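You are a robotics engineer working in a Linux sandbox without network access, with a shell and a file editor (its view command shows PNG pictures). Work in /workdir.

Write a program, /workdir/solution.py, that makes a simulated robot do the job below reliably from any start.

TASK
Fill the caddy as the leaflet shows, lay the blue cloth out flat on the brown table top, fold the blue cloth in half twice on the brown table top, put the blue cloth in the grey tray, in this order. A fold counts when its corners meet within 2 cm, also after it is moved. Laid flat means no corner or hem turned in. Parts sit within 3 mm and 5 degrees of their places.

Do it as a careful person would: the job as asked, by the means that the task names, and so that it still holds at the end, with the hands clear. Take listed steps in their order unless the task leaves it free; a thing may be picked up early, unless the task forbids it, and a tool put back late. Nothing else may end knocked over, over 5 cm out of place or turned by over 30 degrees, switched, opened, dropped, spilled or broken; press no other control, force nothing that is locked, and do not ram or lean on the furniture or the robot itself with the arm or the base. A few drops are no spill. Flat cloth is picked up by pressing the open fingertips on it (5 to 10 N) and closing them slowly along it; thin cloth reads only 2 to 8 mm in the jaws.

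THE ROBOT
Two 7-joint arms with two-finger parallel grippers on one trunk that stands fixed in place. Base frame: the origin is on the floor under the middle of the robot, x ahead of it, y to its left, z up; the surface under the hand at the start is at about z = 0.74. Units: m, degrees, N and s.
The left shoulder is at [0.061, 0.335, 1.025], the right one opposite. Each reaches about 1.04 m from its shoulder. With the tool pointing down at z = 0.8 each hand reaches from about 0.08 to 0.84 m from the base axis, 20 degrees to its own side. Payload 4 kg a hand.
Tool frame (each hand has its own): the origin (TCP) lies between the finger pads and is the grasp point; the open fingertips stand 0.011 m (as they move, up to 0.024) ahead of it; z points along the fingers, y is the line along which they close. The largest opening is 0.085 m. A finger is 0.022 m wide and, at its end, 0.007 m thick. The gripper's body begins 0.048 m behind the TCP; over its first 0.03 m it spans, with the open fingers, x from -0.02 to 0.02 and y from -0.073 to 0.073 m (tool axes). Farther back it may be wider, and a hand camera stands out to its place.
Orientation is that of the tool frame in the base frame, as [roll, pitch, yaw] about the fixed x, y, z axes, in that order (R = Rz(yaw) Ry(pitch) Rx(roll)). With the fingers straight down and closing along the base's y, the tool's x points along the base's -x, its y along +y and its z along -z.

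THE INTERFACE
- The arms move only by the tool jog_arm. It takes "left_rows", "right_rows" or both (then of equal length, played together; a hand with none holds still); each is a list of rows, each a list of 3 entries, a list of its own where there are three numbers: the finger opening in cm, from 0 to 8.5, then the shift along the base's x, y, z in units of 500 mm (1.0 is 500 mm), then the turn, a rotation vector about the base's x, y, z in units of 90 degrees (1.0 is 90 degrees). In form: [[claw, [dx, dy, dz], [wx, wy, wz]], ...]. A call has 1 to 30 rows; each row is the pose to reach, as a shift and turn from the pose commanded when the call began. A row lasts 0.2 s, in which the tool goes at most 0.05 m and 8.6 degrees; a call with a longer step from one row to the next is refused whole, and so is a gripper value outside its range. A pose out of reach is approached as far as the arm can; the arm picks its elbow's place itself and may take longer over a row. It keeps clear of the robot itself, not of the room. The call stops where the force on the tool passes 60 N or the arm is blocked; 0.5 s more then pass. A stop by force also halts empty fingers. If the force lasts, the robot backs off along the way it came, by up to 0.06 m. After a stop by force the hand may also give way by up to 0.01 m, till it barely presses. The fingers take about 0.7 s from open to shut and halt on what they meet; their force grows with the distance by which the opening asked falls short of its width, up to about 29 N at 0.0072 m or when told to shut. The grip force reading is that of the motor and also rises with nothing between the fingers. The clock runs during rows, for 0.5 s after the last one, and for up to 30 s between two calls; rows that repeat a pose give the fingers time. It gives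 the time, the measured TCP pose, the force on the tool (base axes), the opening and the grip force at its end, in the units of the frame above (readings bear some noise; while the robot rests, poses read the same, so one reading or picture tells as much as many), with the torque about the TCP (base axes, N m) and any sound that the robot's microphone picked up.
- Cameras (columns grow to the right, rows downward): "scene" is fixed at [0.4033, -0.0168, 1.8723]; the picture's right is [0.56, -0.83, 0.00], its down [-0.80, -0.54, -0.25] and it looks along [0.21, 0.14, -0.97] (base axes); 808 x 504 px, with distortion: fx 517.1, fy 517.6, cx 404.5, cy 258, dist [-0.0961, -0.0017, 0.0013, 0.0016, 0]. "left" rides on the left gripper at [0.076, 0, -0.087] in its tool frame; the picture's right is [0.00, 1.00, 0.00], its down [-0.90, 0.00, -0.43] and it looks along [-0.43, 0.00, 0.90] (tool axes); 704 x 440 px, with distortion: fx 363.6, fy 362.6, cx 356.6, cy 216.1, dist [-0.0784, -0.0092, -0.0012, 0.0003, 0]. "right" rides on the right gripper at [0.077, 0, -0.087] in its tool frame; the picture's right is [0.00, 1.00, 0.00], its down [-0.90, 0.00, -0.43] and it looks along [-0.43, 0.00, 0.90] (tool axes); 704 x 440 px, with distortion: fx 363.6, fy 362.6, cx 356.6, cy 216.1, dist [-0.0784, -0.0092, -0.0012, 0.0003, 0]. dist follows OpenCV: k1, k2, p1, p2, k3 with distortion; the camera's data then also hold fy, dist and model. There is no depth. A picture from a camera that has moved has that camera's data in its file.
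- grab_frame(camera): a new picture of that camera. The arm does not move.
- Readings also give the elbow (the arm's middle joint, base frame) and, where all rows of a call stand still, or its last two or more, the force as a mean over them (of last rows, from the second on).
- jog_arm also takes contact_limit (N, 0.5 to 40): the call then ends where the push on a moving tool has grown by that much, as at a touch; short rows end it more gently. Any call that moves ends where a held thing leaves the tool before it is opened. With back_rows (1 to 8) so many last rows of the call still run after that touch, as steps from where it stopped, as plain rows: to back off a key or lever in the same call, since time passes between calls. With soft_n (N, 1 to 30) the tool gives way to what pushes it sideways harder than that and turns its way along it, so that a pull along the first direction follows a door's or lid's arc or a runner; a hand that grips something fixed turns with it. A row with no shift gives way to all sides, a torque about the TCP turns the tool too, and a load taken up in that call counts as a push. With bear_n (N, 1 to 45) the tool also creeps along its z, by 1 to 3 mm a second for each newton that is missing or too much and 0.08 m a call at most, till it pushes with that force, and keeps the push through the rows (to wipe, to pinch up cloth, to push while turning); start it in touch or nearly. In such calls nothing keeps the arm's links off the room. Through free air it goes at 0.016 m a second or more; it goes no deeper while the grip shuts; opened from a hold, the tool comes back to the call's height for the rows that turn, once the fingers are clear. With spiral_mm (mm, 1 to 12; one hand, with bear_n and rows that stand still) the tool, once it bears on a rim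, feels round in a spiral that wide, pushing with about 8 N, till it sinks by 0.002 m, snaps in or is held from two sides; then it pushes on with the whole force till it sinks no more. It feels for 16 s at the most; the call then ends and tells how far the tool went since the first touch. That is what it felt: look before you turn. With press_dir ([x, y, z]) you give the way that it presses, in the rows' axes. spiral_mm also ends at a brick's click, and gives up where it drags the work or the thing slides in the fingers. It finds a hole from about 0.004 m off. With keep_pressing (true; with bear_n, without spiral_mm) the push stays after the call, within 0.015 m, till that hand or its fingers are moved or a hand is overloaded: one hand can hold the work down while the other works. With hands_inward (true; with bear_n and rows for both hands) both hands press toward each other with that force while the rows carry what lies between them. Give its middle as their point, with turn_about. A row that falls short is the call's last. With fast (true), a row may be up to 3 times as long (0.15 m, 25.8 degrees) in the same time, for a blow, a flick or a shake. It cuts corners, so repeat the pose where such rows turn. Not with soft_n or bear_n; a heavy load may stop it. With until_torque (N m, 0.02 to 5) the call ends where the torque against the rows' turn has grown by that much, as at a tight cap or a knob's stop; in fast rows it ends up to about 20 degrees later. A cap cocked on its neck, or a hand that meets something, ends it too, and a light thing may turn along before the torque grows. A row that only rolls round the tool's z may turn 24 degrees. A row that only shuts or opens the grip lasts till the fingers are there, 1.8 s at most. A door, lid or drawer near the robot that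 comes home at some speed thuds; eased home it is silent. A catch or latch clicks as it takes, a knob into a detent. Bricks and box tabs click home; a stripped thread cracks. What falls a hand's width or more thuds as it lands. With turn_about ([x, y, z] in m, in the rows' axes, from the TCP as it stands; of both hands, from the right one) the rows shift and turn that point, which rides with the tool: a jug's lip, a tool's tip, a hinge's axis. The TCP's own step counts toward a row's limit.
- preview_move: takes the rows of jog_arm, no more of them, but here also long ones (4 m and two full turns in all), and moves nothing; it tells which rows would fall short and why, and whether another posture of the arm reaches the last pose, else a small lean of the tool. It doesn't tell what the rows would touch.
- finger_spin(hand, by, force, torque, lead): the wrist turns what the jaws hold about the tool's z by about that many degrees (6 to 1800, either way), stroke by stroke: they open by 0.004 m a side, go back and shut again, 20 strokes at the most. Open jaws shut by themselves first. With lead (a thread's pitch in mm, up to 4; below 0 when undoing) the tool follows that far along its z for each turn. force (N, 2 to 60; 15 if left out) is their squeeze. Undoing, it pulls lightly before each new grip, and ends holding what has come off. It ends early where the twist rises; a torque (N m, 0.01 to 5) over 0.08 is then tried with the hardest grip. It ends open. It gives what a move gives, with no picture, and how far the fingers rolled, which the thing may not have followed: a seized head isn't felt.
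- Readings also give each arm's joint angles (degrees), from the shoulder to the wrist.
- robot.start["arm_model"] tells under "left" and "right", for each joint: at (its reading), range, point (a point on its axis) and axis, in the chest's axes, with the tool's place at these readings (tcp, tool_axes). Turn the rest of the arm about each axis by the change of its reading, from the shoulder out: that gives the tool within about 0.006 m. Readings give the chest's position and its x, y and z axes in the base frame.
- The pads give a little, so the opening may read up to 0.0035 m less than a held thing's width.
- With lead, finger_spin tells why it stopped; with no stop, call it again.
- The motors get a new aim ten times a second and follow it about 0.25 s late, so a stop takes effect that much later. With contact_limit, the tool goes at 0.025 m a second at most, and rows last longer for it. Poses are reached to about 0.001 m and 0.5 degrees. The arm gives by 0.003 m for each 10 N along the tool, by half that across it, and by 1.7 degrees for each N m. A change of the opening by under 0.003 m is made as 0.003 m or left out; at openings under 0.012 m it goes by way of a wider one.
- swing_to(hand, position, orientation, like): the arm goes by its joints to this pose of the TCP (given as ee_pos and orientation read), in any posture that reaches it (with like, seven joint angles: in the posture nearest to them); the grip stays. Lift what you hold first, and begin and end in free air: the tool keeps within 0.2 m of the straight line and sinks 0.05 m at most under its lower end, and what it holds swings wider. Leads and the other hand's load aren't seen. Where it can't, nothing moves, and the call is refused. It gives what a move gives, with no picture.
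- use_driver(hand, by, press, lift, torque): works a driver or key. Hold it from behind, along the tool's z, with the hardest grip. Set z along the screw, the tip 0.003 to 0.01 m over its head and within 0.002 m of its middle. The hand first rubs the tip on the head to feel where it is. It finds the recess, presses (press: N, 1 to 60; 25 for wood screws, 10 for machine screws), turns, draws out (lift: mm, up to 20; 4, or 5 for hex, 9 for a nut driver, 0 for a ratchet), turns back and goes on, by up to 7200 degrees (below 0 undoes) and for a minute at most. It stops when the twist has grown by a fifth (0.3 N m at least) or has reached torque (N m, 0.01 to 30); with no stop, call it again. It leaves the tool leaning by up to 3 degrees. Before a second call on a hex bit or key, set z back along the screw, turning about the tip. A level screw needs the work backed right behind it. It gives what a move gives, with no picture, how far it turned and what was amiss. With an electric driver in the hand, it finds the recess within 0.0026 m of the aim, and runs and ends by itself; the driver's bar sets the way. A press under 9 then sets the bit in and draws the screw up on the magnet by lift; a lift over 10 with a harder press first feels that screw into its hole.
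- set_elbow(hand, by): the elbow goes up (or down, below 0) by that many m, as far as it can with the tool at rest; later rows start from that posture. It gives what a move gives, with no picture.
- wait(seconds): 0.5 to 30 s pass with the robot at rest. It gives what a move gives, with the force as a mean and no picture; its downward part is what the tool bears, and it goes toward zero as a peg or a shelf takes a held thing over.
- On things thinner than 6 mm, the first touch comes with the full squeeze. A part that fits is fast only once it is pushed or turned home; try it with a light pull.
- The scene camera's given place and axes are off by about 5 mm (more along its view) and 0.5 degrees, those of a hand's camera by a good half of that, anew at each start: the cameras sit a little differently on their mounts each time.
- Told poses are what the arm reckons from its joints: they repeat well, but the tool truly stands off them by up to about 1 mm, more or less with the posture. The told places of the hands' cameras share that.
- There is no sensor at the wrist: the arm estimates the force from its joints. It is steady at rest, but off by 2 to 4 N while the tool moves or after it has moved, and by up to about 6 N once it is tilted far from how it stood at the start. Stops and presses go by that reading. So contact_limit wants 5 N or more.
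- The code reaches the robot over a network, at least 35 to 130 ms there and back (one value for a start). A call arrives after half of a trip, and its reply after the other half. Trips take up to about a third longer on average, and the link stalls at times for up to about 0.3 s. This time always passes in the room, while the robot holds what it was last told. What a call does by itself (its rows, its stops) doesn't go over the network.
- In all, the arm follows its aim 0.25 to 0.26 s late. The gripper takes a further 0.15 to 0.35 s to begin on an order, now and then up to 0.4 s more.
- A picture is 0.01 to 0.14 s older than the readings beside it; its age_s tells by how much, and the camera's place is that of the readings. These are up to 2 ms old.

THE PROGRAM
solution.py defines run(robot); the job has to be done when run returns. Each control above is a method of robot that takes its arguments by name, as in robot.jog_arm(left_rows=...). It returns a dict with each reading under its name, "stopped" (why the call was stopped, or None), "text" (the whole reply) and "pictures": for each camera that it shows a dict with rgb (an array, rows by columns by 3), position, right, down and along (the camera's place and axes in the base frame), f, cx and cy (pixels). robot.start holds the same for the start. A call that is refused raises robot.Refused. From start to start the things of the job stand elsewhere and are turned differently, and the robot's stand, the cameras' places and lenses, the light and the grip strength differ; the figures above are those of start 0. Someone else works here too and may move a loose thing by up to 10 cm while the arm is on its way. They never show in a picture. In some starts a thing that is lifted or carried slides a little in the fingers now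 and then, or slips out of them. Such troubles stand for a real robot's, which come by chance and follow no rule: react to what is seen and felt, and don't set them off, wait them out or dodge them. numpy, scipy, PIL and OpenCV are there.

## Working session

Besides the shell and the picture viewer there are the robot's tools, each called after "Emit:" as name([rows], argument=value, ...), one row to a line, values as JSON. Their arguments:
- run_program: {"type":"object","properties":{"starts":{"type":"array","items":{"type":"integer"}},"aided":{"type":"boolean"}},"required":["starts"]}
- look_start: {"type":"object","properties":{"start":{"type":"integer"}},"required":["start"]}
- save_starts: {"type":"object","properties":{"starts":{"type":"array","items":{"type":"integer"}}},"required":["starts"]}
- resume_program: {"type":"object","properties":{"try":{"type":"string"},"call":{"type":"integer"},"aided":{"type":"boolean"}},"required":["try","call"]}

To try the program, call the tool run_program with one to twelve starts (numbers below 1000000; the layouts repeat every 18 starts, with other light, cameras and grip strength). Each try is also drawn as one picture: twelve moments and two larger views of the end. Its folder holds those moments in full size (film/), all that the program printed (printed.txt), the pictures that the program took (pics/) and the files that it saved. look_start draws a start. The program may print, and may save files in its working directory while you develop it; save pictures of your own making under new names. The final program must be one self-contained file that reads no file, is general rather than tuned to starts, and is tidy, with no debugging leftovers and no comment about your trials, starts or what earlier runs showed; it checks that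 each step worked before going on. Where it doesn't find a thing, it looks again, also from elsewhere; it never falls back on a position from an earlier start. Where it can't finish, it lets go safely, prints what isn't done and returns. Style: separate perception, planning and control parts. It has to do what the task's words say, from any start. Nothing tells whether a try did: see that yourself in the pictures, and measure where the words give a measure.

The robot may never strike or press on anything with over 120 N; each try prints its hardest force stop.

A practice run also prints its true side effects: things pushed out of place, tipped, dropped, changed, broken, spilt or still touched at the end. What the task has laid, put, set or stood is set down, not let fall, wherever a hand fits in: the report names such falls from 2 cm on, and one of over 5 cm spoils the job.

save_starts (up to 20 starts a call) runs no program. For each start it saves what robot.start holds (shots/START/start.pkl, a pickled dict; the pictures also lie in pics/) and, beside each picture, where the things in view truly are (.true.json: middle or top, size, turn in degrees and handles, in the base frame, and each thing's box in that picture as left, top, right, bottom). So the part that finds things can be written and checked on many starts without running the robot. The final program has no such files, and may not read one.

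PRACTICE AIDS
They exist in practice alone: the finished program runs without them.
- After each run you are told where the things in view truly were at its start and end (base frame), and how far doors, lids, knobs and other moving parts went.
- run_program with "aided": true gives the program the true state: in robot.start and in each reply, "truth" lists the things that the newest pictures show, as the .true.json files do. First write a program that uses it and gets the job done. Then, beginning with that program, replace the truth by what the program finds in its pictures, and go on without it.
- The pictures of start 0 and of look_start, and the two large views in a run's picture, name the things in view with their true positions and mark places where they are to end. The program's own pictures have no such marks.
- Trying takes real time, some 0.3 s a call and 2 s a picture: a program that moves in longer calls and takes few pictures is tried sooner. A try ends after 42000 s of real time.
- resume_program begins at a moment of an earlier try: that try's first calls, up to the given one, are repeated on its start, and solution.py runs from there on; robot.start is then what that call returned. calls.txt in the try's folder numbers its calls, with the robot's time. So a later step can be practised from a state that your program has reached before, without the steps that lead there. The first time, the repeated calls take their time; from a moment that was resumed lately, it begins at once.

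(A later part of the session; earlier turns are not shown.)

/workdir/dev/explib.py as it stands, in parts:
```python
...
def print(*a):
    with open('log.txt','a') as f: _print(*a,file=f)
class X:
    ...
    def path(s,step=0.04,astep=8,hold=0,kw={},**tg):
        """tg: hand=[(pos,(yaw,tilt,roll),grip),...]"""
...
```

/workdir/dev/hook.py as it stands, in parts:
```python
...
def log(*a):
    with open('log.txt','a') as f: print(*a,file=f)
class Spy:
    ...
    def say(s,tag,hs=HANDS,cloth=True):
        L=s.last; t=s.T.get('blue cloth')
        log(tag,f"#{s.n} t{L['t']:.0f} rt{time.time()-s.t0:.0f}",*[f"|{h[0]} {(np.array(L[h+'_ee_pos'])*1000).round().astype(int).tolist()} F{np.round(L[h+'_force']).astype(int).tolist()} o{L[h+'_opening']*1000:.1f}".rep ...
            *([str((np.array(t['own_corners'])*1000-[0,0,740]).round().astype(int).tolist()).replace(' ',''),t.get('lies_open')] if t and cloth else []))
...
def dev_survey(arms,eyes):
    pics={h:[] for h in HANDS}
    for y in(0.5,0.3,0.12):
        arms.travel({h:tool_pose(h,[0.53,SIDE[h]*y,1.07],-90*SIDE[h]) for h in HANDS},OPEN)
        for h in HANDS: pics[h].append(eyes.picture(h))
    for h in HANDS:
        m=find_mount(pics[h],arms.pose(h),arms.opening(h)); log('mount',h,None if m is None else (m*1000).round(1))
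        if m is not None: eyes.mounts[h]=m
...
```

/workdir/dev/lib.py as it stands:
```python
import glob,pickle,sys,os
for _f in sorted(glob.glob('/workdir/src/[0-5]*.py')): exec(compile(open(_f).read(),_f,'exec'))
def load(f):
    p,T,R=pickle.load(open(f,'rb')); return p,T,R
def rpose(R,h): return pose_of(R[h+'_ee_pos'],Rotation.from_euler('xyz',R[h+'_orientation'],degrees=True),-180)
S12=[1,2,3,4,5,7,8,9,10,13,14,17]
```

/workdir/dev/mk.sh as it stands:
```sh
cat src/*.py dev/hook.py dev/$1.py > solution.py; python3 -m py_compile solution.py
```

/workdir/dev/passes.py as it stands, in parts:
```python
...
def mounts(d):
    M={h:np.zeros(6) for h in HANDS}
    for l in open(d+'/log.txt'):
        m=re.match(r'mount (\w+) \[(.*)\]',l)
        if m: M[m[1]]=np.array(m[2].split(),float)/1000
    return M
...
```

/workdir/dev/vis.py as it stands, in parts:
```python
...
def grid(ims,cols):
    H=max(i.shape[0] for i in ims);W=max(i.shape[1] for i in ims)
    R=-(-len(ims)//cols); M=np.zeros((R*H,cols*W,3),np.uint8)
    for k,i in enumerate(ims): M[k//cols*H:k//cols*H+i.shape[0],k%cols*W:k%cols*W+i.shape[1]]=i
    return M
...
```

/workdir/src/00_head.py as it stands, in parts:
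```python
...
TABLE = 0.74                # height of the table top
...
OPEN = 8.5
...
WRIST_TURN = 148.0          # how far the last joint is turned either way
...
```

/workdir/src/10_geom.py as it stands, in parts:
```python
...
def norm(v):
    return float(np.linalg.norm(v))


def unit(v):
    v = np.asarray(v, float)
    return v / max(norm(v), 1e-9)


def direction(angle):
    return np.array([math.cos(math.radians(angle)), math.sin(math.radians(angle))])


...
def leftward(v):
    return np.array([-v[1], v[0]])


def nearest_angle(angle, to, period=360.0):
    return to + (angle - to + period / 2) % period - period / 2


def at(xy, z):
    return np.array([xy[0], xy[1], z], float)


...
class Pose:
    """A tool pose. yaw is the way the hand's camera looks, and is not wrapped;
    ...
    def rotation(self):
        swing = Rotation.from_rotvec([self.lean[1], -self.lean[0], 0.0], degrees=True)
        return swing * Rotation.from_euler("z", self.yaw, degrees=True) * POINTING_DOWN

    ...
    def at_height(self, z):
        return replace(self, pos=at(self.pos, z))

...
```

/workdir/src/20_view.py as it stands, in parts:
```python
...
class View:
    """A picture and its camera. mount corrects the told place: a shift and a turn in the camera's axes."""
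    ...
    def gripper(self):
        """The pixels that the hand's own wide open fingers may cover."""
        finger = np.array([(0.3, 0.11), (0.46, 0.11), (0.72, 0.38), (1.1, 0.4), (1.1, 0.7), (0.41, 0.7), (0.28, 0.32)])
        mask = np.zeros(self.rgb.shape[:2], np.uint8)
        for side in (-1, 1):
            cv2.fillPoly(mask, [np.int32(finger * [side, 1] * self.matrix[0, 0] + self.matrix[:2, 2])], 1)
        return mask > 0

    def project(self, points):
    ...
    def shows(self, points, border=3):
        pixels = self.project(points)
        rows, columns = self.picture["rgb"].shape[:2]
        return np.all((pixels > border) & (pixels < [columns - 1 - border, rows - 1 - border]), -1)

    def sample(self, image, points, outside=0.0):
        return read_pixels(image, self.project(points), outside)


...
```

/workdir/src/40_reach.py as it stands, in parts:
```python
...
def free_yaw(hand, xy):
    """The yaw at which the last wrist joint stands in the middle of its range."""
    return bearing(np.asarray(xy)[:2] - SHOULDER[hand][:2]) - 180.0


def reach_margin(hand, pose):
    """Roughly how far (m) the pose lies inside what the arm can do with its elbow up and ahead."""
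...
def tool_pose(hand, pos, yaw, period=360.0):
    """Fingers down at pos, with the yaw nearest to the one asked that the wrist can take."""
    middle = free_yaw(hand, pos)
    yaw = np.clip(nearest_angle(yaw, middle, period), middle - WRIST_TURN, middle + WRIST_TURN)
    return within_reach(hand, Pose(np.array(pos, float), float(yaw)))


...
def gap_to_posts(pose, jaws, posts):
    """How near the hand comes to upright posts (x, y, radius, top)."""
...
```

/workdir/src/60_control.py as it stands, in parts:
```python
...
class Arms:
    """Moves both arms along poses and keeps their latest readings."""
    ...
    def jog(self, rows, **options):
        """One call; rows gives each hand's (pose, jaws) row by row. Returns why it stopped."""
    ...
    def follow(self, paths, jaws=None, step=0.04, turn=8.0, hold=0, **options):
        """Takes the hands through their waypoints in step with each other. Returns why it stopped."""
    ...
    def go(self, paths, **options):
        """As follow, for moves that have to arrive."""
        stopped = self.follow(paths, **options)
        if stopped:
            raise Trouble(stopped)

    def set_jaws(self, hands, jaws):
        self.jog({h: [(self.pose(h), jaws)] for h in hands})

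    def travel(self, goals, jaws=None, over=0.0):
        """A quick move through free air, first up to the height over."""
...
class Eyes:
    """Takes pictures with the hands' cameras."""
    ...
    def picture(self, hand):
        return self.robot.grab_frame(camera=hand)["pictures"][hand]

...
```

```bash
cd /workdir && cat dev/t5.py dev/t6.py dev/t_cal.py dev/passes.py; ls runs/016_start1 runs/004_start1; ls tmp | head -80
```

```text
exec(open('/workdir/dev/passes.py').read().split("if __name__")[0])
g=Grid([0.15,-0.65],[1.0,0.7],0.0034); ims=[]
for s in (1,3,7,9,10,14):
    d=f'runs/016_start{s}'; M=mounts(d); best=np.full(g.shape,9.); im=np.zeros(g.shape+(3,),np.float32)
    for f in sorted(glob.glob(d+'/p*survey.pkl')):
        p,_,_=load(f); v=View(p,M['left' if os.path.basename(f)[4]=='l' else 'right']); P=g.level(.74)
        ok=v.shows(P)&(v.sample(v.gripper.astype(np.float32),P)<.1); dist=np.where(ok,np.linalg.norm(P-v.origin,axis=2),9); w=dist<best
        im[w]=v.sample(v.rgb,P)[w]; best=np.minimum(best,dist)
    ims.append(im[::-1,::-1,::-1].astype(np.uint8))
cv2.imwrite('tmp/a.png',stack:=np.vstack([vis.grid(ims,3)]))
exec(open('/workdir/dev/lib.py').read()); sys.path.insert(0,'dev'); import vis
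N={'screen':'screen cleaner','dusting':'dusting brush','swab':'swab tube','putty':'putty tub'}
PR={'screen':[(0,17),(72,17),(72,11),(102,11)],'dusting':[(0,12),(55,12),(55,14.5),(87,14.5)],'swab':[(0,14.5),(68,14.5),(68,15),(84,15)],'putty':[(0,20),(48,20),(48,20.5),(58,20.5)]}
ims=[]; a=np.linspace(0,2*np.pi,40); ring=np.c_[np.cos(a),np.sin(a),0*a]
for s in(2,10):
    D=[load(f'runs/004_start{s}/caddy{k}.pkl') for k in range(3)]; m=find_mount([d[0] for d in D],rpose(D[-1][2],'left'),D[-1][2]['left_opening'])
    for k,n in N.items():
        p,T,R=load(f'runs/004_start{s}/{k}.pkl'); v=View(p,m); c=T[n]['centre']; q=v.project(at(c,.79)).astype(int)
        im=cv2.resize(np.ascontiguousarray(p['rgb'][q[1]-65:q[1]+75,q[0]-50:q[0]+50,::-1]),None,fx=3,fy=3,interpolation=cv2.INTER_CUBIC)
        for z,r in PR[k]:
            for u in v.project(at(c,.74+z/1e3)+r/1e3*ring): cv2.circle(im,(int((u[0]-q[0]+50.5)*3),int((u[1]-q[1]+65.5)*3)),1,(255,255,0),-1)
        ims.append(im)
cv2.imwrite('tmp/a.png',vis.grid(ims,4))
exec(open('/workdir/dev/lib.py').read())
np.set_printoptions(precision=2,suppress=True,linewidth=150)
HX=np.array([-0.074,-0.0262,0.0176,0.0703])
def holes(view,c,yaw):
    # rough independent hole finder seeded by truth
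    img=view.rgb.mean(2); out=[]
    for hx,r in zip(HX,(.018,.0125,.015,.0215)):
        q=np.array(c[:2])+hx*direction(yaw); a=np.linspace(0,2*np.pi,48,endpoint=False); ring=np.c_[np.cos(a),np.sin(a),0*a]
        for reach in(12,6,3,2):
            px=view.project(at(q,.77)+r*ring); n=view.project(at(q,.77)+(r+.001)*ring)-px; n/=np.linalg.norm(n,axis=1)[:,None]
            e,s=edges_near(img,px,n,reach); P=view.on_level(e,.77)[:,:2]
            f=least_squares(lambda v:(np.linalg.norm(P-v[:2],axis=1)-v[2])*1e3,[*q,r],loss='cauchy',f_scale=.3); q=f.x[:2]
            if reach<5:r=f.x[2]
        out.append([*q,r,np.median(abs(f.fun))/1e3])
    return np.array(out)
if __name__=='__main__':
  for s in S12:
    D=[load(f'runs/004_start{s}/caddy{k}.pkl') for k in range(3)]
    m=find_mount([d[0] for d in D],rpose(D[-1][2],'left'),D[-1][2]['left_opening'])
    c=D[0][1]['cleaning caddy']
    if m is None: print(s,'none'); continue
    best=None
    for fl in(0,):
        H=np.array([holes(View(d[0],m),c['centre'],c['yaw']+fl) for d in D])
        if best is None or H[...,3].mean()<best[1][...,3].mean(): best=fl,H
    H=best[1]; yaws=[rpose(d[2],'left').yaw for d in D]
    M=H[:,:,:2].mean(1); A=np.array([np.block([[np.eye(2),np.c_[direction(y),leftward(direction(y))]]]) for y in yaws]).reshape(6,4)
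    sol=np.linalg.lstsq(A,M.ravel(),rcond=None)[0]
    u=direction(c['yaw']+best[0])
    print(s,best[0],m[:3]*1e3,np.degrees(m[3:]),'err fwd,left',sol[2:]*1e3,'hx',(H[:,:,:2].mean(0)-c['centre'][:2])@u*1e3,'r',H[:,:,2].mean(0)*1e3,round(H[...,3].mean()*1e3,2))
# montage of the looks of runs: passes.py out run_dirs...
exec(open('/workdir/dev/lib.py').read()); sys.path.insert(0,'dev'); import vis,re
def mounts(d):
    M={h:np.zeros(6) for h in HANDS}
    for l in open(d+'/log.txt'):
        m=re.match(r'mount (\w+) \[(.*)\]',l)
        if m: M[m[1]]=np.array(m[2].split(),float)/1000
    return M
def looks(d,pat='look'):
    fs=sorted(glob.glob(d+'/p*.pkl')); out=[]
    for a,b in zip(fs,fs[1:]):
        na,nb=(int(os.path.basename(f)[1:4]) for f in(a,b))
        if nb==na+1 and os.path.basename(a)[4]=='l' and os.path.basename(b)[4]=='r' and 'survey' not in a and 'look' in a: out.append((a,b))
    return out
def cell(d,a,b,half=0.2,res=0.002,which=0):
    M=mounts(d); pa,_,_=load(a); pb,T,_=load(b); V=[View(pa,M['left']),View(pb,M['right'])]; t=T['blue cloth']; c0=np.array(t['centre'][:2])
    g=Grid(c0-half,c0+half,res); im=np.ascontiguousarray(V[which].sample(V[which].rgb,g.level(0.745))[::-1,::-1,::-1].astype(np.uint8))
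    px=lambda q:(int((c0[1]+half-q[1])/res),int((c0[0]+half-q[0])/res))
    c=find_cloth(V,c0)
    if c is not None:
        for q in c.outline[::6]: cv2.circle(im,px(q),0,(255,255,255),-1)
        for k in c.tips:
            if k.angle<118: cv2.putText(im,str(int(k.angle)),tuple(np.add(px(k.xy-0.018*k.inward),(-8,3))),0,0.3,(0,255,0),1)
    for k,q in enumerate(t['own_corners']): cv2.putText(im,str(k),tuple(np.add(px(q),(-3,4))),0,0.38,(0,0,255),1)
    cv2.putText(im,f"{d.split('start')[-1]}#{os.path.basename(a)[1:4]} {t['lies_open']}",(2,10),0,0.38,(0,255,255),1)
    return im
if __name__=='__main__':
    rows=[[cell(d,a,b) for a,b in looks(d)] for d in sys.argv[2:]]; n=max(map(len,rows)); Z=np.zeros((200,200,3),np.uint8)
    cv2.imwrite(sys.argv[1],vis.grid([c for r in rows for c in r+[Z]*(n-len(r))],n))
runs/004_start1:
caddy0.pkl
caddy0.png
caddy1.pkl
caddy1.png
caddy2.pkl
caddy2.png
calls.txt
cloth.pkl
cloth.png
dusting.pkl
dusting.png
film
film.png
pics
printed.txt
putty.pkl
putty.png
screen.pkl
screen.png
sl.pkl
sl.png
solution.py
sr.pkl
sr.png
swab.pkl
swab.png

runs/016_start1:
calls.txt
film
film.png
log.txt
p003l_dev_survey.pkl
p004r_dev_survey.pkl
p006l_dev_survey.pkl
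p007r_dev_survey.pkl
p009l_dev_survey.pkl
p010r_dev_survey.pkl
p018l_look.pkl
p019r_look.pkl
p031l_look.pkl
p032r_look.pkl
pics
printed.txt
solution.py
a.png
b.png
c.png
m0.png
m1.png
m2.png
mounts.pkl
```

View /workdir/start0/pics/000_scene.png

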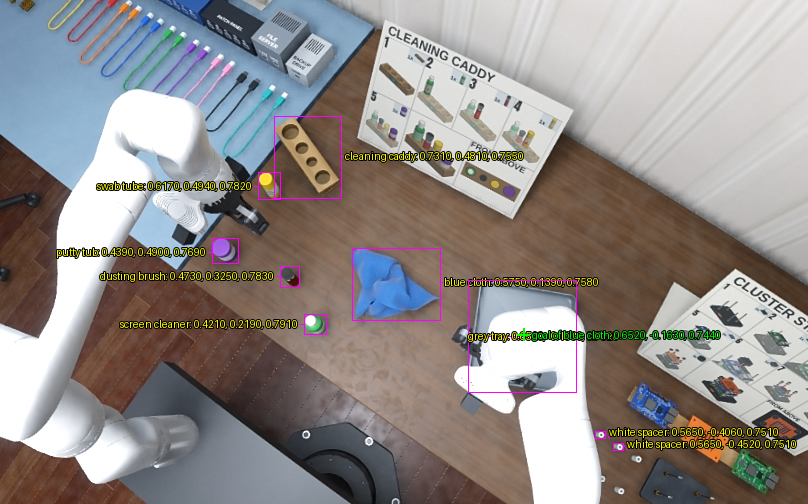

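```bash
cd /workdir && python3 dev/t5.py && python3 - <<'E'
import json,glob
for s in range(18):
    f=glob.glob(f'shots/{s}/pics/*scene*.true.json')
    T={t['name']:t for t in json.load(open(f[0]))} if isinstance(json.load(open(f[0])),list) else json.load(open(f[0]))
    if s==0: print(json.dumps(T)[:2500])
E
```

```text
{"time_s": 0.0, "things": [{"name": "cleaning caddy", "centre": [0.731, 0.481, 0.755], "size": [0.204, 0.056, 0.03], "yaw": 69.0, "tilt": 0, "foot_top_z": [0.74, 0.77], "box": [274, 116, 341, 198]}, {"name": "screen cleaner", "centre": [0.421, 0.219, 0.791], "size": [0.034, 0.034, 0.102], "yaw": 99.0, "tilt": 0, "foot_top_z": [0.74, 0.842], "box": [304, 314, 326, 334]}, {"name": "dusting brush", "centre": [0.473, 0.325, 0.783], "size": [0.029, 0.029, 0.087], "yaw": 155.0, "tilt": 0, "foot_top_z": [0.74, 0.827], "box": [280, 266, 299, 287]}, {"name": "swab tube", "centre": [0.617, 0.494, 0.782], "size": [0.03, 0.03, 0.084], "yaw": -68.0, "tilt": 0, "foot_top_z": [0.74, 0.824], "box": [258, 172, 280, 199]}, {"name": "putty tub", "centre": [0.439, 0.49, 0.769], "size": [0.041, 0.041, 0.058], "yaw": 89.0, "tilt": 0, "foot_top_z": [0.74, 0.798], "box": [212, 238, 238, 263]}, {"name": "blue cloth", "centre": [0.575, 0.139, 0.758], "corners": [[0.476, 0.161, 0.745], [0.619, 0.032, 0.77], [0.639, 0.161, 0.758], [0.6, 0.256, 0.741]], "top_z": 0.794, "own_corners": [[0.476, 0.161, 0.745], [0.53, 0.139, 0.741], [0.619, 0.032, 0.77], [0.6, 0.256, 0.741]], "lies_open": 0.22, "box": [352, 248, 440, 320]}, {"name": "brown table top", "top": [0.74, -0.18, 0.74], "size": [1.47, 0.79], "yaw": -90.0}, {"name": "cloth tray", "top": [0.652, -0.163, 0.744], "size": [0.209, 0.209], "yaw": -66.0}, {"name": "grey tray", "centre": [0.652, -0.163, 0.752], "size": [0.215, 0.215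, 0.024], "yaw": -66.0, "tilt": 0, "foot_top_z": [0.74, 0.764], "box": [468, 280, 576, 392]}, {"name": "white spacer", "centre": [0.565, -0.36, 0.751], "size": [0.012, 0.012, 0.022], "yaw": -90.0, "tilt": 0, "foot_top_z": [0.74, 0.762]}, {"name": "white spacer", "centre": [0.49, -0.36, 0.751], "size": [0.012, 0.012, 0.022], "yaw": -90.0, "tilt": 0, "foot_top_z": [0.74, 0.762]}, {"name": "white spacer", "centre": [0.565, -0.406, 0.751], "size": [0.012, 0.012, 0.022], "yaw": -90.0, "tilt": 0, "foot_top_z": [0.74, 0.762], "box": [595, 431, 605, 438]}, {"name": "white spacer", "centre": [0.49, -0.406, 0.751], "size": [0.012, 0.012, 0.022], "yaw": -90.0, "tilt": 0, "foot_top_z": [0.74, 0.762]}, {"name": "white spacer", "centre": [0.565, -0.452, 0.751], "size": [0.012, 0.012, 0.022], "yaw": -90.0, "tilt": 0, "foot_top_z": [0.74, 0.762], "box": [613, 443, 623, 450]}, {"name": "white spacer", "centre": [0.49, -0.452, 0.751], "size": [0.012, 0.012, 0.022], "yaw": -90.0, "tilt": 0, "foot_top_z": [0.74, 0.762]}]}
```

View /workdir/tmp/a.png

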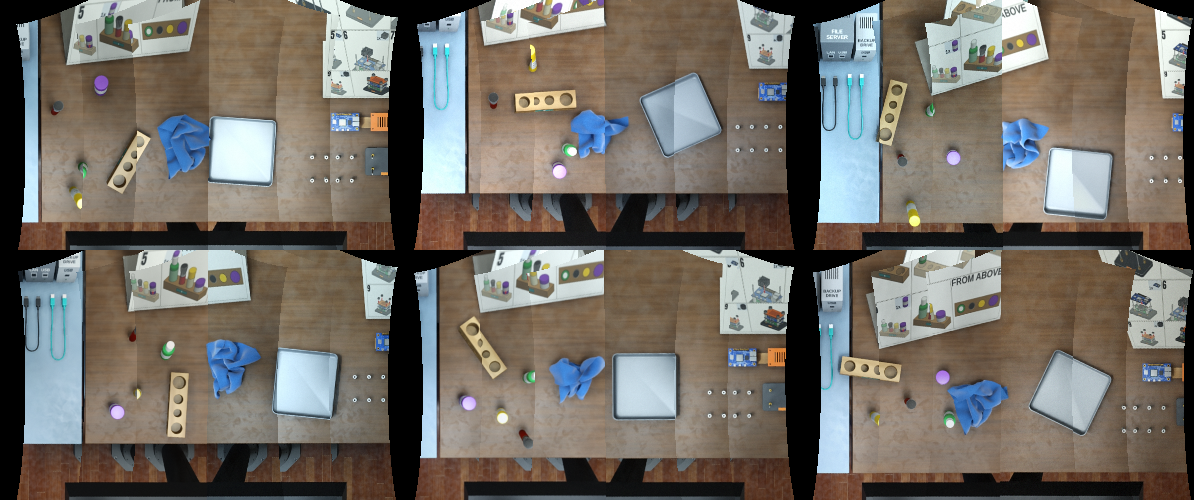

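```bash
cd /workdir && cat > dev/t7.py <<'E'
exec(open('/workdir/dev/lib.py').read()); sys.path.insert(0,'dev'); import vis
N=['screen cleaner','dusting brush','swab tube','putty tub']
ims=[]
for n in N:
  for s in (1,3,7,9,10,14):
    best=None
    for f in sorted(glob.glob(f'runs/016_start{s}/p*l_dev_survey.pkl')):
        p,T,R=load(f); v=View(p)
        if n not in T: continue
        c=np.array(T[n]['centre']); 
        if not v.shows(c,45): continue
        d=norm(c[:2]-v.origin[:2]); q=v.project(c).astype(int)
        if v.gripper[q[1],q[0]]: continue
        sc=abs(d-0.22)
        if best is None or sc<best[0]: best=sc,cv2.resize(np.ascontiguousarray(p['rgb'][q[1]-40:q[1]+40,q[0]-40:q[0]+40,::-1]),None,fx=2.2,fy=2.2,interpolation=cv2.INTER_CUBIC)
    ims.append(best[1] if best else np.zeros((176,176,3),np.uint8))
cv2.imwrite('tmp/a.png',vis.grid(ims,6))
E
python3 dev/t7.py
```

```text
(no output)
```

View /workdir/tmp/a.png

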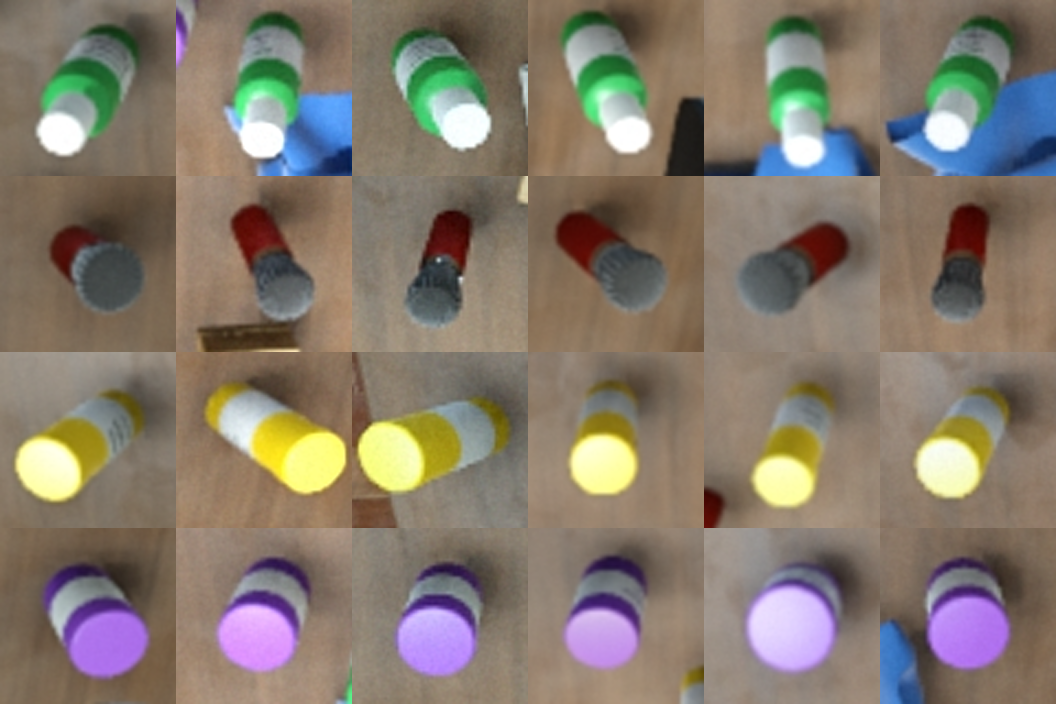

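```bash
cd /workdir && cat > dev/t8.py <<'E'
exec(open('/workdir/dev/passes.py').read().split("if __name__")[0])
N=['screen cleaner','dusting brush','swab tube','putty tub']
ims=[]
for n,r in zip(N,(.017,.012,.015,.0203)):
  L=[]
  for s in (1,3,7,9,10,14):
    d=f'runs/016_start{s}'; M=mounts(d)
    for f in sorted(glob.glob(d+'/p*l_dev_survey.pkl')):
        p,T,R=load(f); v=View(p,M['left'])
        if n not in T: continue
        c=np.array(T[n]['centre'])
        if not v.shows(c,45): continue
        q=v.project(c).astype(int); dist=norm(c[:2]-v.origin[:2])
        if v.gripper[q[1],q[0]] or dist<0.2: continue
        e=unit(v.origin[:2]-c[:2]); hs=np.arange(110,-10,-.25)/1e3; ss=np.arange(-30,30,.25)/1e3
        front=np.sqrt(np.maximum(r*r-ss*ss,0))
        P=np.zeros((len(hs),len(ss),3)); P[...,:2]=c[:2]+ss[None,:,None]*leftward(e)+front[None,:,None]*e; P[...,2]=.74+hs[:,None]
        L.append(v.sample(v.rgb,P))
  im=np.ascontiguousarray(np.median(L,0)[...,::-1].astype(np.uint8)); print(n,len(L))
  for h in range(0,110,10):
      y=int((110-h)*4); cv2.line(im,(0,y),(25,y),(0,255,255),1); cv2.putText(im,str(h),(26,y+4),0,.35,(0,255,255),1); cv2.line(im,(115,y),(125,y),(0,255,255),1)
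  ims.append(im)
cv2.imwrite('tmp/a.png',vis.grid(ims,4))
E
python3 dev/t8.py
```

```text
screen cleaner 8
dusting brush 4
swab tube 5
putty tub 7
```

View /workdir/tmp/a.png

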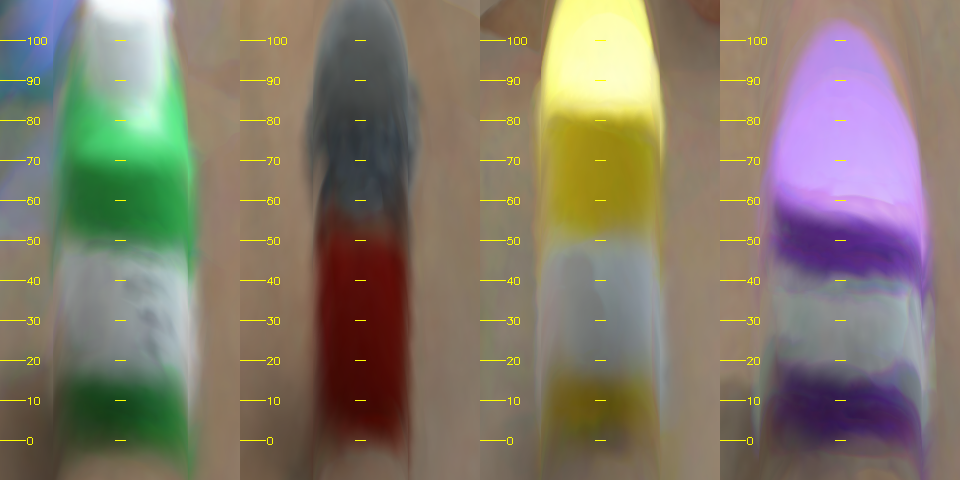

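```bash
cd /workdir && cat > src/22_parts.py <<'E'
# ---------------------------------------------------------------- perception: the caddy and its parts

@dataclass(frozen=True)
class Part:
    """A round part. bands are its (low, high, radius, painted) stretches from the foot up;
    place is where the leaflet puts it, measured along the caddy from its middle."""
    name: str
    hue: float
    saturation: float
    bands: tuple
    hold_at: float
    place: float
    hole: float

    @property
    def radius(self):
        return self.bands[0][2]

    @property
    def height(self):
        return self.bands[-1][1]


PARTS = (
    Part("screen cleaner", 130, 0.35, ((0, 0.016, 0.017, 1), (0.016, 0.049, 0.017, 0), (0.049, 0.072, 0.017, 1),
                                       (0.08, 0.102, 0.0105, 0)), 0.060, -0.074, 0.018),
    Part("dusting brush", 2, 0.6, ((0, 0.055, 0.012, 1), (0.078, 0.086, 0.014, 0)), 0.050, -0.0262, 0.013),
    Part("swab tube", 54, 0.6, ((0, 0.017, 0.0145, 1), (0.017, 0.051, 0.0145, 0), (0.051, 0.084, 0.015, 1)),
         0.062, 0.0176, 0.0155),
    Part("putty tub", 275, 0.3, ((0, 0.017, 0.02, 1), (0.017, 0.041, 0.02, 0), (0.041, 0.058, 0.0205, 1)),
         0.052, 0.0703, 0.021),
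)
CADDY_SIZE = np.array([0.204, 0.056])
CADDY_TOP = TABLE + 0.03
CADDY_FLOOR = TABLE + 0.005
UP = np.array([0, 0, 1.0])


@dataclass(frozen=True, eq=False)
class Placed:
    """Something flat and level: its middle and the bearing of its own x."""
    xy: np.ndarray
    yaw: float

    def point(self, local):
        local = np.asarray(local, float)
        return self.xy + local[..., :1] * direction(self.yaw) + local[..., 1:] * direction(self.yaw + 90)
E
cat > src/42_plan_caddy.py <<'E'
# ---------------------------------------------------------------- planning: the caddy

CARRY = TABLE + 0.122               # a foot at this height passes over every part


@dataclass(frozen=True)
class Grip:
    """How a part sits in the hand when it is upright: the hand's lean the way its camera looks,
    how far the part's axis lies ahead of the TCP, and the TCP's height over its foot."""
    tilt: float
    ahead: float
    height: float

    def pose(self, foot, yaw):
        way = direction(yaw)
        return Pose(np.asarray(foot, float) + at(-self.ahead * way, self.height), yaw, tuple(self.tilt * way))

    def part_at(self, pose):
        """The held part's foot and axis when the hand has this pose."""
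        upright = self.pose(np.zeros(3), 0.0)
        turn = pose.rotation * upright.rotation.inv()
        return pose.pos - turn.apply(upright.pos), turn.apply(UP)


def part_posts(part, foot):
    return [[*foot[:2], radius, foot[2] + high] for _, high, radius, _ in part.bands[-2:]]


def caddy_posts(caddy):
    return [[*caddy.point([x, y]), 0.016, CADDY_TOP] for x in np.linspace(-0.09, 0.09, 9) for y in (-0.015, 0.015)]


def wide_jaws(part):
    return 200 * part.radius + 1.6


def best_yaw(hand, grip, foot, jaws, posts, liked=None):
    """The cost and the yaw of the easiest way to hold a part at foot and lift it straight up."""
    options = []
    for offset in np.linspace(-WRIST_TURN + 4, WRIST_TURN - 4, 37):
        yaw = free_yaw(hand, foot) + offset
        low, high = grip.pose(foot, yaw), grip.pose(at(foot, CARRY), yaw)
        gap = gap_to_posts(low, jaws, posts)
        reach = min(reach_margin(hand, low), reach_margin(hand, high))
        cost = 200 * max(0.0, -reach) + 30 * max(0.0, 0.025 - gap) + 500 * max(0.0, 0.002 - gap)
        cost += abs(offset) / 500 if liked is None else abs(nearest_angle(yaw - liked, 0)) / 150
        options.append((cost, float(yaw)))
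    return min(options)


def plan_grip(hand, part, foot, hole, caddy, posts, neighbours):
    """The grip that suits both the part's place and its hole, and the yaw for taking it."""
    options = []
    for tilt in (0, 8, -8, 16, -16, 24, -24):
        grip = Grip(tilt, 0.0, part.hold_at)
        taking, yaw = best_yaw(hand, grip, foot, wide_jaws(part), posts)
        putting, _ = best_yaw(hand, grip, hole, wide_jaws(part) - 0.6, neighbours, caddy.yaw + 180)
        options.append((taking + putting + abs(tilt) / 24, grip, yaw))
    return min(options, key=lambda option: option[0])[1:]
E
python3 - <<'E'
exec(open('/workdir/dev/lib.py').read())
import json
for s in range(18):
    T={}
    for f in glob.glob(f'shots/{s}/pics/*.true.json'):
        for t in json.load(open(f))['things']: T[t['name']]=t
    if not all(p.name in T for p in PARTS) or 'cleaning caddy' not in T: print(s,'missing'); continue
    c=Placed(np.array(T['cleaning caddy']['centre'][:2]),T['cleaning caddy']['yaw']); feet={p:at(T[p.name]['centre'],TABLE) for p in PARTS}; out=[]
    for p in PARTS:
        others=[q for o in PARTS if o!=p for q in part_posts(o,feet[o])]; hole=at(c.point([p.place,0]),CADDY_FLOOR)
        g,yaw=plan_grip('left',p,feet[p],hole,c,others+caddy_posts(c),others)
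        cost,y2=best_yaw('left',g,hole,wide_jaws(p)-.6,others,c.yaw+180)
        out.append(f"t{g.tilt} g{gap_to_posts(g.pose(feet[p],yaw),wide_jaws(p),others+caddy_posts(c))*1e3:.0f} r{reach_margin('left',g.pose(at(feet[p],CARRY),yaw))*1e3:.0f} d{nearest_angle(y2-c.yaw-180,0):.0f} g{gap_to_posts(g.pose(hole,y2),wide_jaws(p)-.6,others)*1e3:.0f} r{reach_margin('left',g.pose(at(hole,CARRY),y2))*1e3:.0f}")
        feet[p]=hole
    print(s,' | '.join(out))
E
```

```text
0 t0 g44 r41 d2 g51 r30 | t0 g92 r73 d-3 g15 r10 | t-8 g54 r137 d1 g19 r7 | t-16 g196 r11 d4 g19 r2
1 t0 g37 r41 d-19 g142 r111 | t0 g97 r93 d-18 g15 r81 | t8 g81 r22 d-16 g17 r17 | t0 g150 r49 d-12 g23 r10
2 t0 g50 r129 d-2 g148 r115 | t0 g61 r52 d2 g15 r144 | t8 g105 r19 d-2 g22 r126 | t-8 g118 r22 d1 g25 r141
3 t0 g43 r119 d0 g59 r90 | t0 g26 r97 d4 g15 r84 | t-8 g72 r9 d-0 g19 r80 | t0 g117 r70 d3 g28 r54
4 t0 g51 r35 d27 g61 r11 | t0 g52 r77 d26 g12 r59 | t0 g113 r14 d26 g12 r96 | t0 g44 r149 d25 g15 r147
5 t0 g80 r34 d-3 g157 r93 | t0 g28 r4 d1 g15 r108 | t0 g39 r-0 d-2 g22 r112 | t0 g122 r35 d3 g28 r120
6 t0 g57 r35 d8 g24 r146 | t0 g32 r63 d-27 g12 r150 | t0 g32 r92 d2 g22 r142 | t0 g81 r30 d-1 g29 r134
7 t0 g56 r109 d-19 g125 r55 | t0 g32 r66 d-17 g15 r102 | t16 g106 r8 d-16 g15 r115 | t0 g157 r94 d-13 g22 r126
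8 t0 g30 r129 d34 g28 r40 | t0 g24 r121 d-1 g15 r44 | t0 g25 r65 d3 g22 r39 | t0 g132 r62 d-1 g29 r36
9 t0 g41 r63 d1 g98 r67 | t0 g134 r37 d-4 g15 r104 | t0 g46 r106 d-1 g22 r128 | t0 g128 r62 d1 g29 r133
10 t0 g41 r139 d1 g82 r135 | t0 g35 r0 d3 g15 r99 | t0 g58 r46 d-3 g22 r59 | t0 g78 r97 d-1 g29 r16
11 t0 g70 r107 d-5 g166 r84 | t0 g25 r21 d-3 g15 r126 | t0 g141 r133 d-0 g23 r143 | t0 g170 r33 d4 g28 r116
12 t0 g52 r44 d1 g86 r70 | t0 g27 r99 d-3 g15 r95 | t0 g65 r106 d1 g23 r108 | t0 g54 r82 d3 g28 r129
13 t0 g53 r73 d-2 g56 r45 | t0 g34 r142 d2 g15 r63 | t0 g54 r73 d-2 g22 r69 | t0 g62 r124 d1 g29 r80
14 t0 g73 r63 d-3 g110 r102 | t0 g51 r83 d1 g15 r124 | t0 g76 r49 d-4 g22 r134 | t0 g99 r149 d-1 g29 r148
15 t0 g34 r60 d-2 g32 r113 | t0 g34 r136 d19 g12 r121 | t0 g32 r113 d-1 g23 r117 | t0 g96 r74 d-3 g28 r117
16 t-16 g34 r12 d4 g90 r110 | t0 g37 r141 d-1 g15 r115 | t-8 g26 r34 d1 g18 r111 | t0 g125 r90 d3 g28 r35
17 t16 g75 r25 d1 g82 r142 | t0 g35 r148 d-2 g15 r145 | t0 g28 r32 d3 g22 r139 | t0 g44 r73 d1 g29 r135
```

```bash
cd /workdir && cat > dev/f2.py <<'E'
def run(robot):
    global SPY; SPY=robot=Spy(robot); arms=Arms(robot); eyes=Eyes(robot); T=SPY.T; H='left'
    dev_survey(arms,eyes)
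    arms.travel(dict(right=tool_pose('right',[0.45,-0.35,1.05],-200)))
    def hover(): return eyes.picture(H)
    def above(): return eyes.picture(H)
    def after(): return eyes.picture(H)
    cad=lambda:Placed(np.array(T['cleaning caddy']['centre'][:2]),T['cleaning caddy']['yaw'])
    ft=lambda p:at(T[p.name]['centre'],T[p.name]['foot_top_z'][0])
    for p in PARTS:
      try:
        for _ in range(3):
            c=cad(); foot=ft(p); others=[q for o in PARTS if o!=p for q in part_posts(o,ft(o))]; hole=at(c.point([p.place,0]),CADDY_FLOOR)
            g,yaw=plan_grip(H,p,foot,hole,c,others+caddy_posts(c),others)
            arms.travel({H:g.pose(at(foot,TABLE+0.135-g.height),yaw)},OPEN,over=0.9); hover()
            if norm(ft(p)-foot)<0.003: break
            log('MOVED',p.name,ft(p)-foot)
        arms.go({H:[arms.pose(H),g.pose(at(foot,TABLE+0.12-g.height),yaw),g.pose(foot,yaw)]},jaws=wide_jaws(p),step=0.025)
        arms.set_jaws([H],200*p.radius-0.25); SPY.say(f"grip {p.name} f{arms.reading['left_finger_force']:.0f}",[H],0)
        _,y2=best_yaw(H,g,hole,wide_jaws(p)-.6,others,c.yaw+180)
        arms.travel({H:g.pose(at(hole,CARRY),y2)},over=CARRY+g.height); above(); SPY.say('above',[H],0)
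        t=T[p.name]; log('  part',np.round((np.array(t['centre'])-arms.pose(H).pos)*1000),t['tilt'],'caddy moved',norm(cad().xy-c.xy))
        c=cad(); hole=at(c.point([p.place,0]),CADDY_FLOOR)
        arms.go({H:[g.pose(at(hole,CADDY_TOP+0.006),y2)]},step=0.03)
        s=arms.follow({H:[g.pose(at(hole,TABLE),y2)]},step=0.01,contact_limit=6); z=arms.pose(H).pos[2]-g.height; SPY.say(f'down z{z:.4f}',[H],0)
        if z>0.755:
            arms.jog({H:[(arms.pose(H),arms.jaws[H])]*3},bear_n=8,spiral_mm=4,press_dir=[0,0,-1]); log(arms.reading['text'][:300]); SPY.say('spiral',[H],0)
            s=arms.follow({H:[arms.pose(H).at_height(TABLE+g.height)]},step=0.01,contact_limit=6); z=arms.pose(H).pos[2]-g.height; SPY.say(f'down z{z:.4f}',[H],0)
        arms.set_jaws([H],wide_jaws(p)-0.6); arms.go({H:[arms.pose(H).at_height(0.89)]}); arms.set_jaws([H],OPEN); after()
        t=T[p.name]; log('  end',np.round((ft(p)-hole)*1000),t['tilt'])
      except Trouble as e:
        SPY.say('TROUBLE '+str(e),[H],0); after(); log(T[p.name]); arms.set_jaws([H],OPEN); dev_survey(arms,eyes); log(T[p.name])
E
sh dev/mk.sh f2
```

```text
(no output)
```

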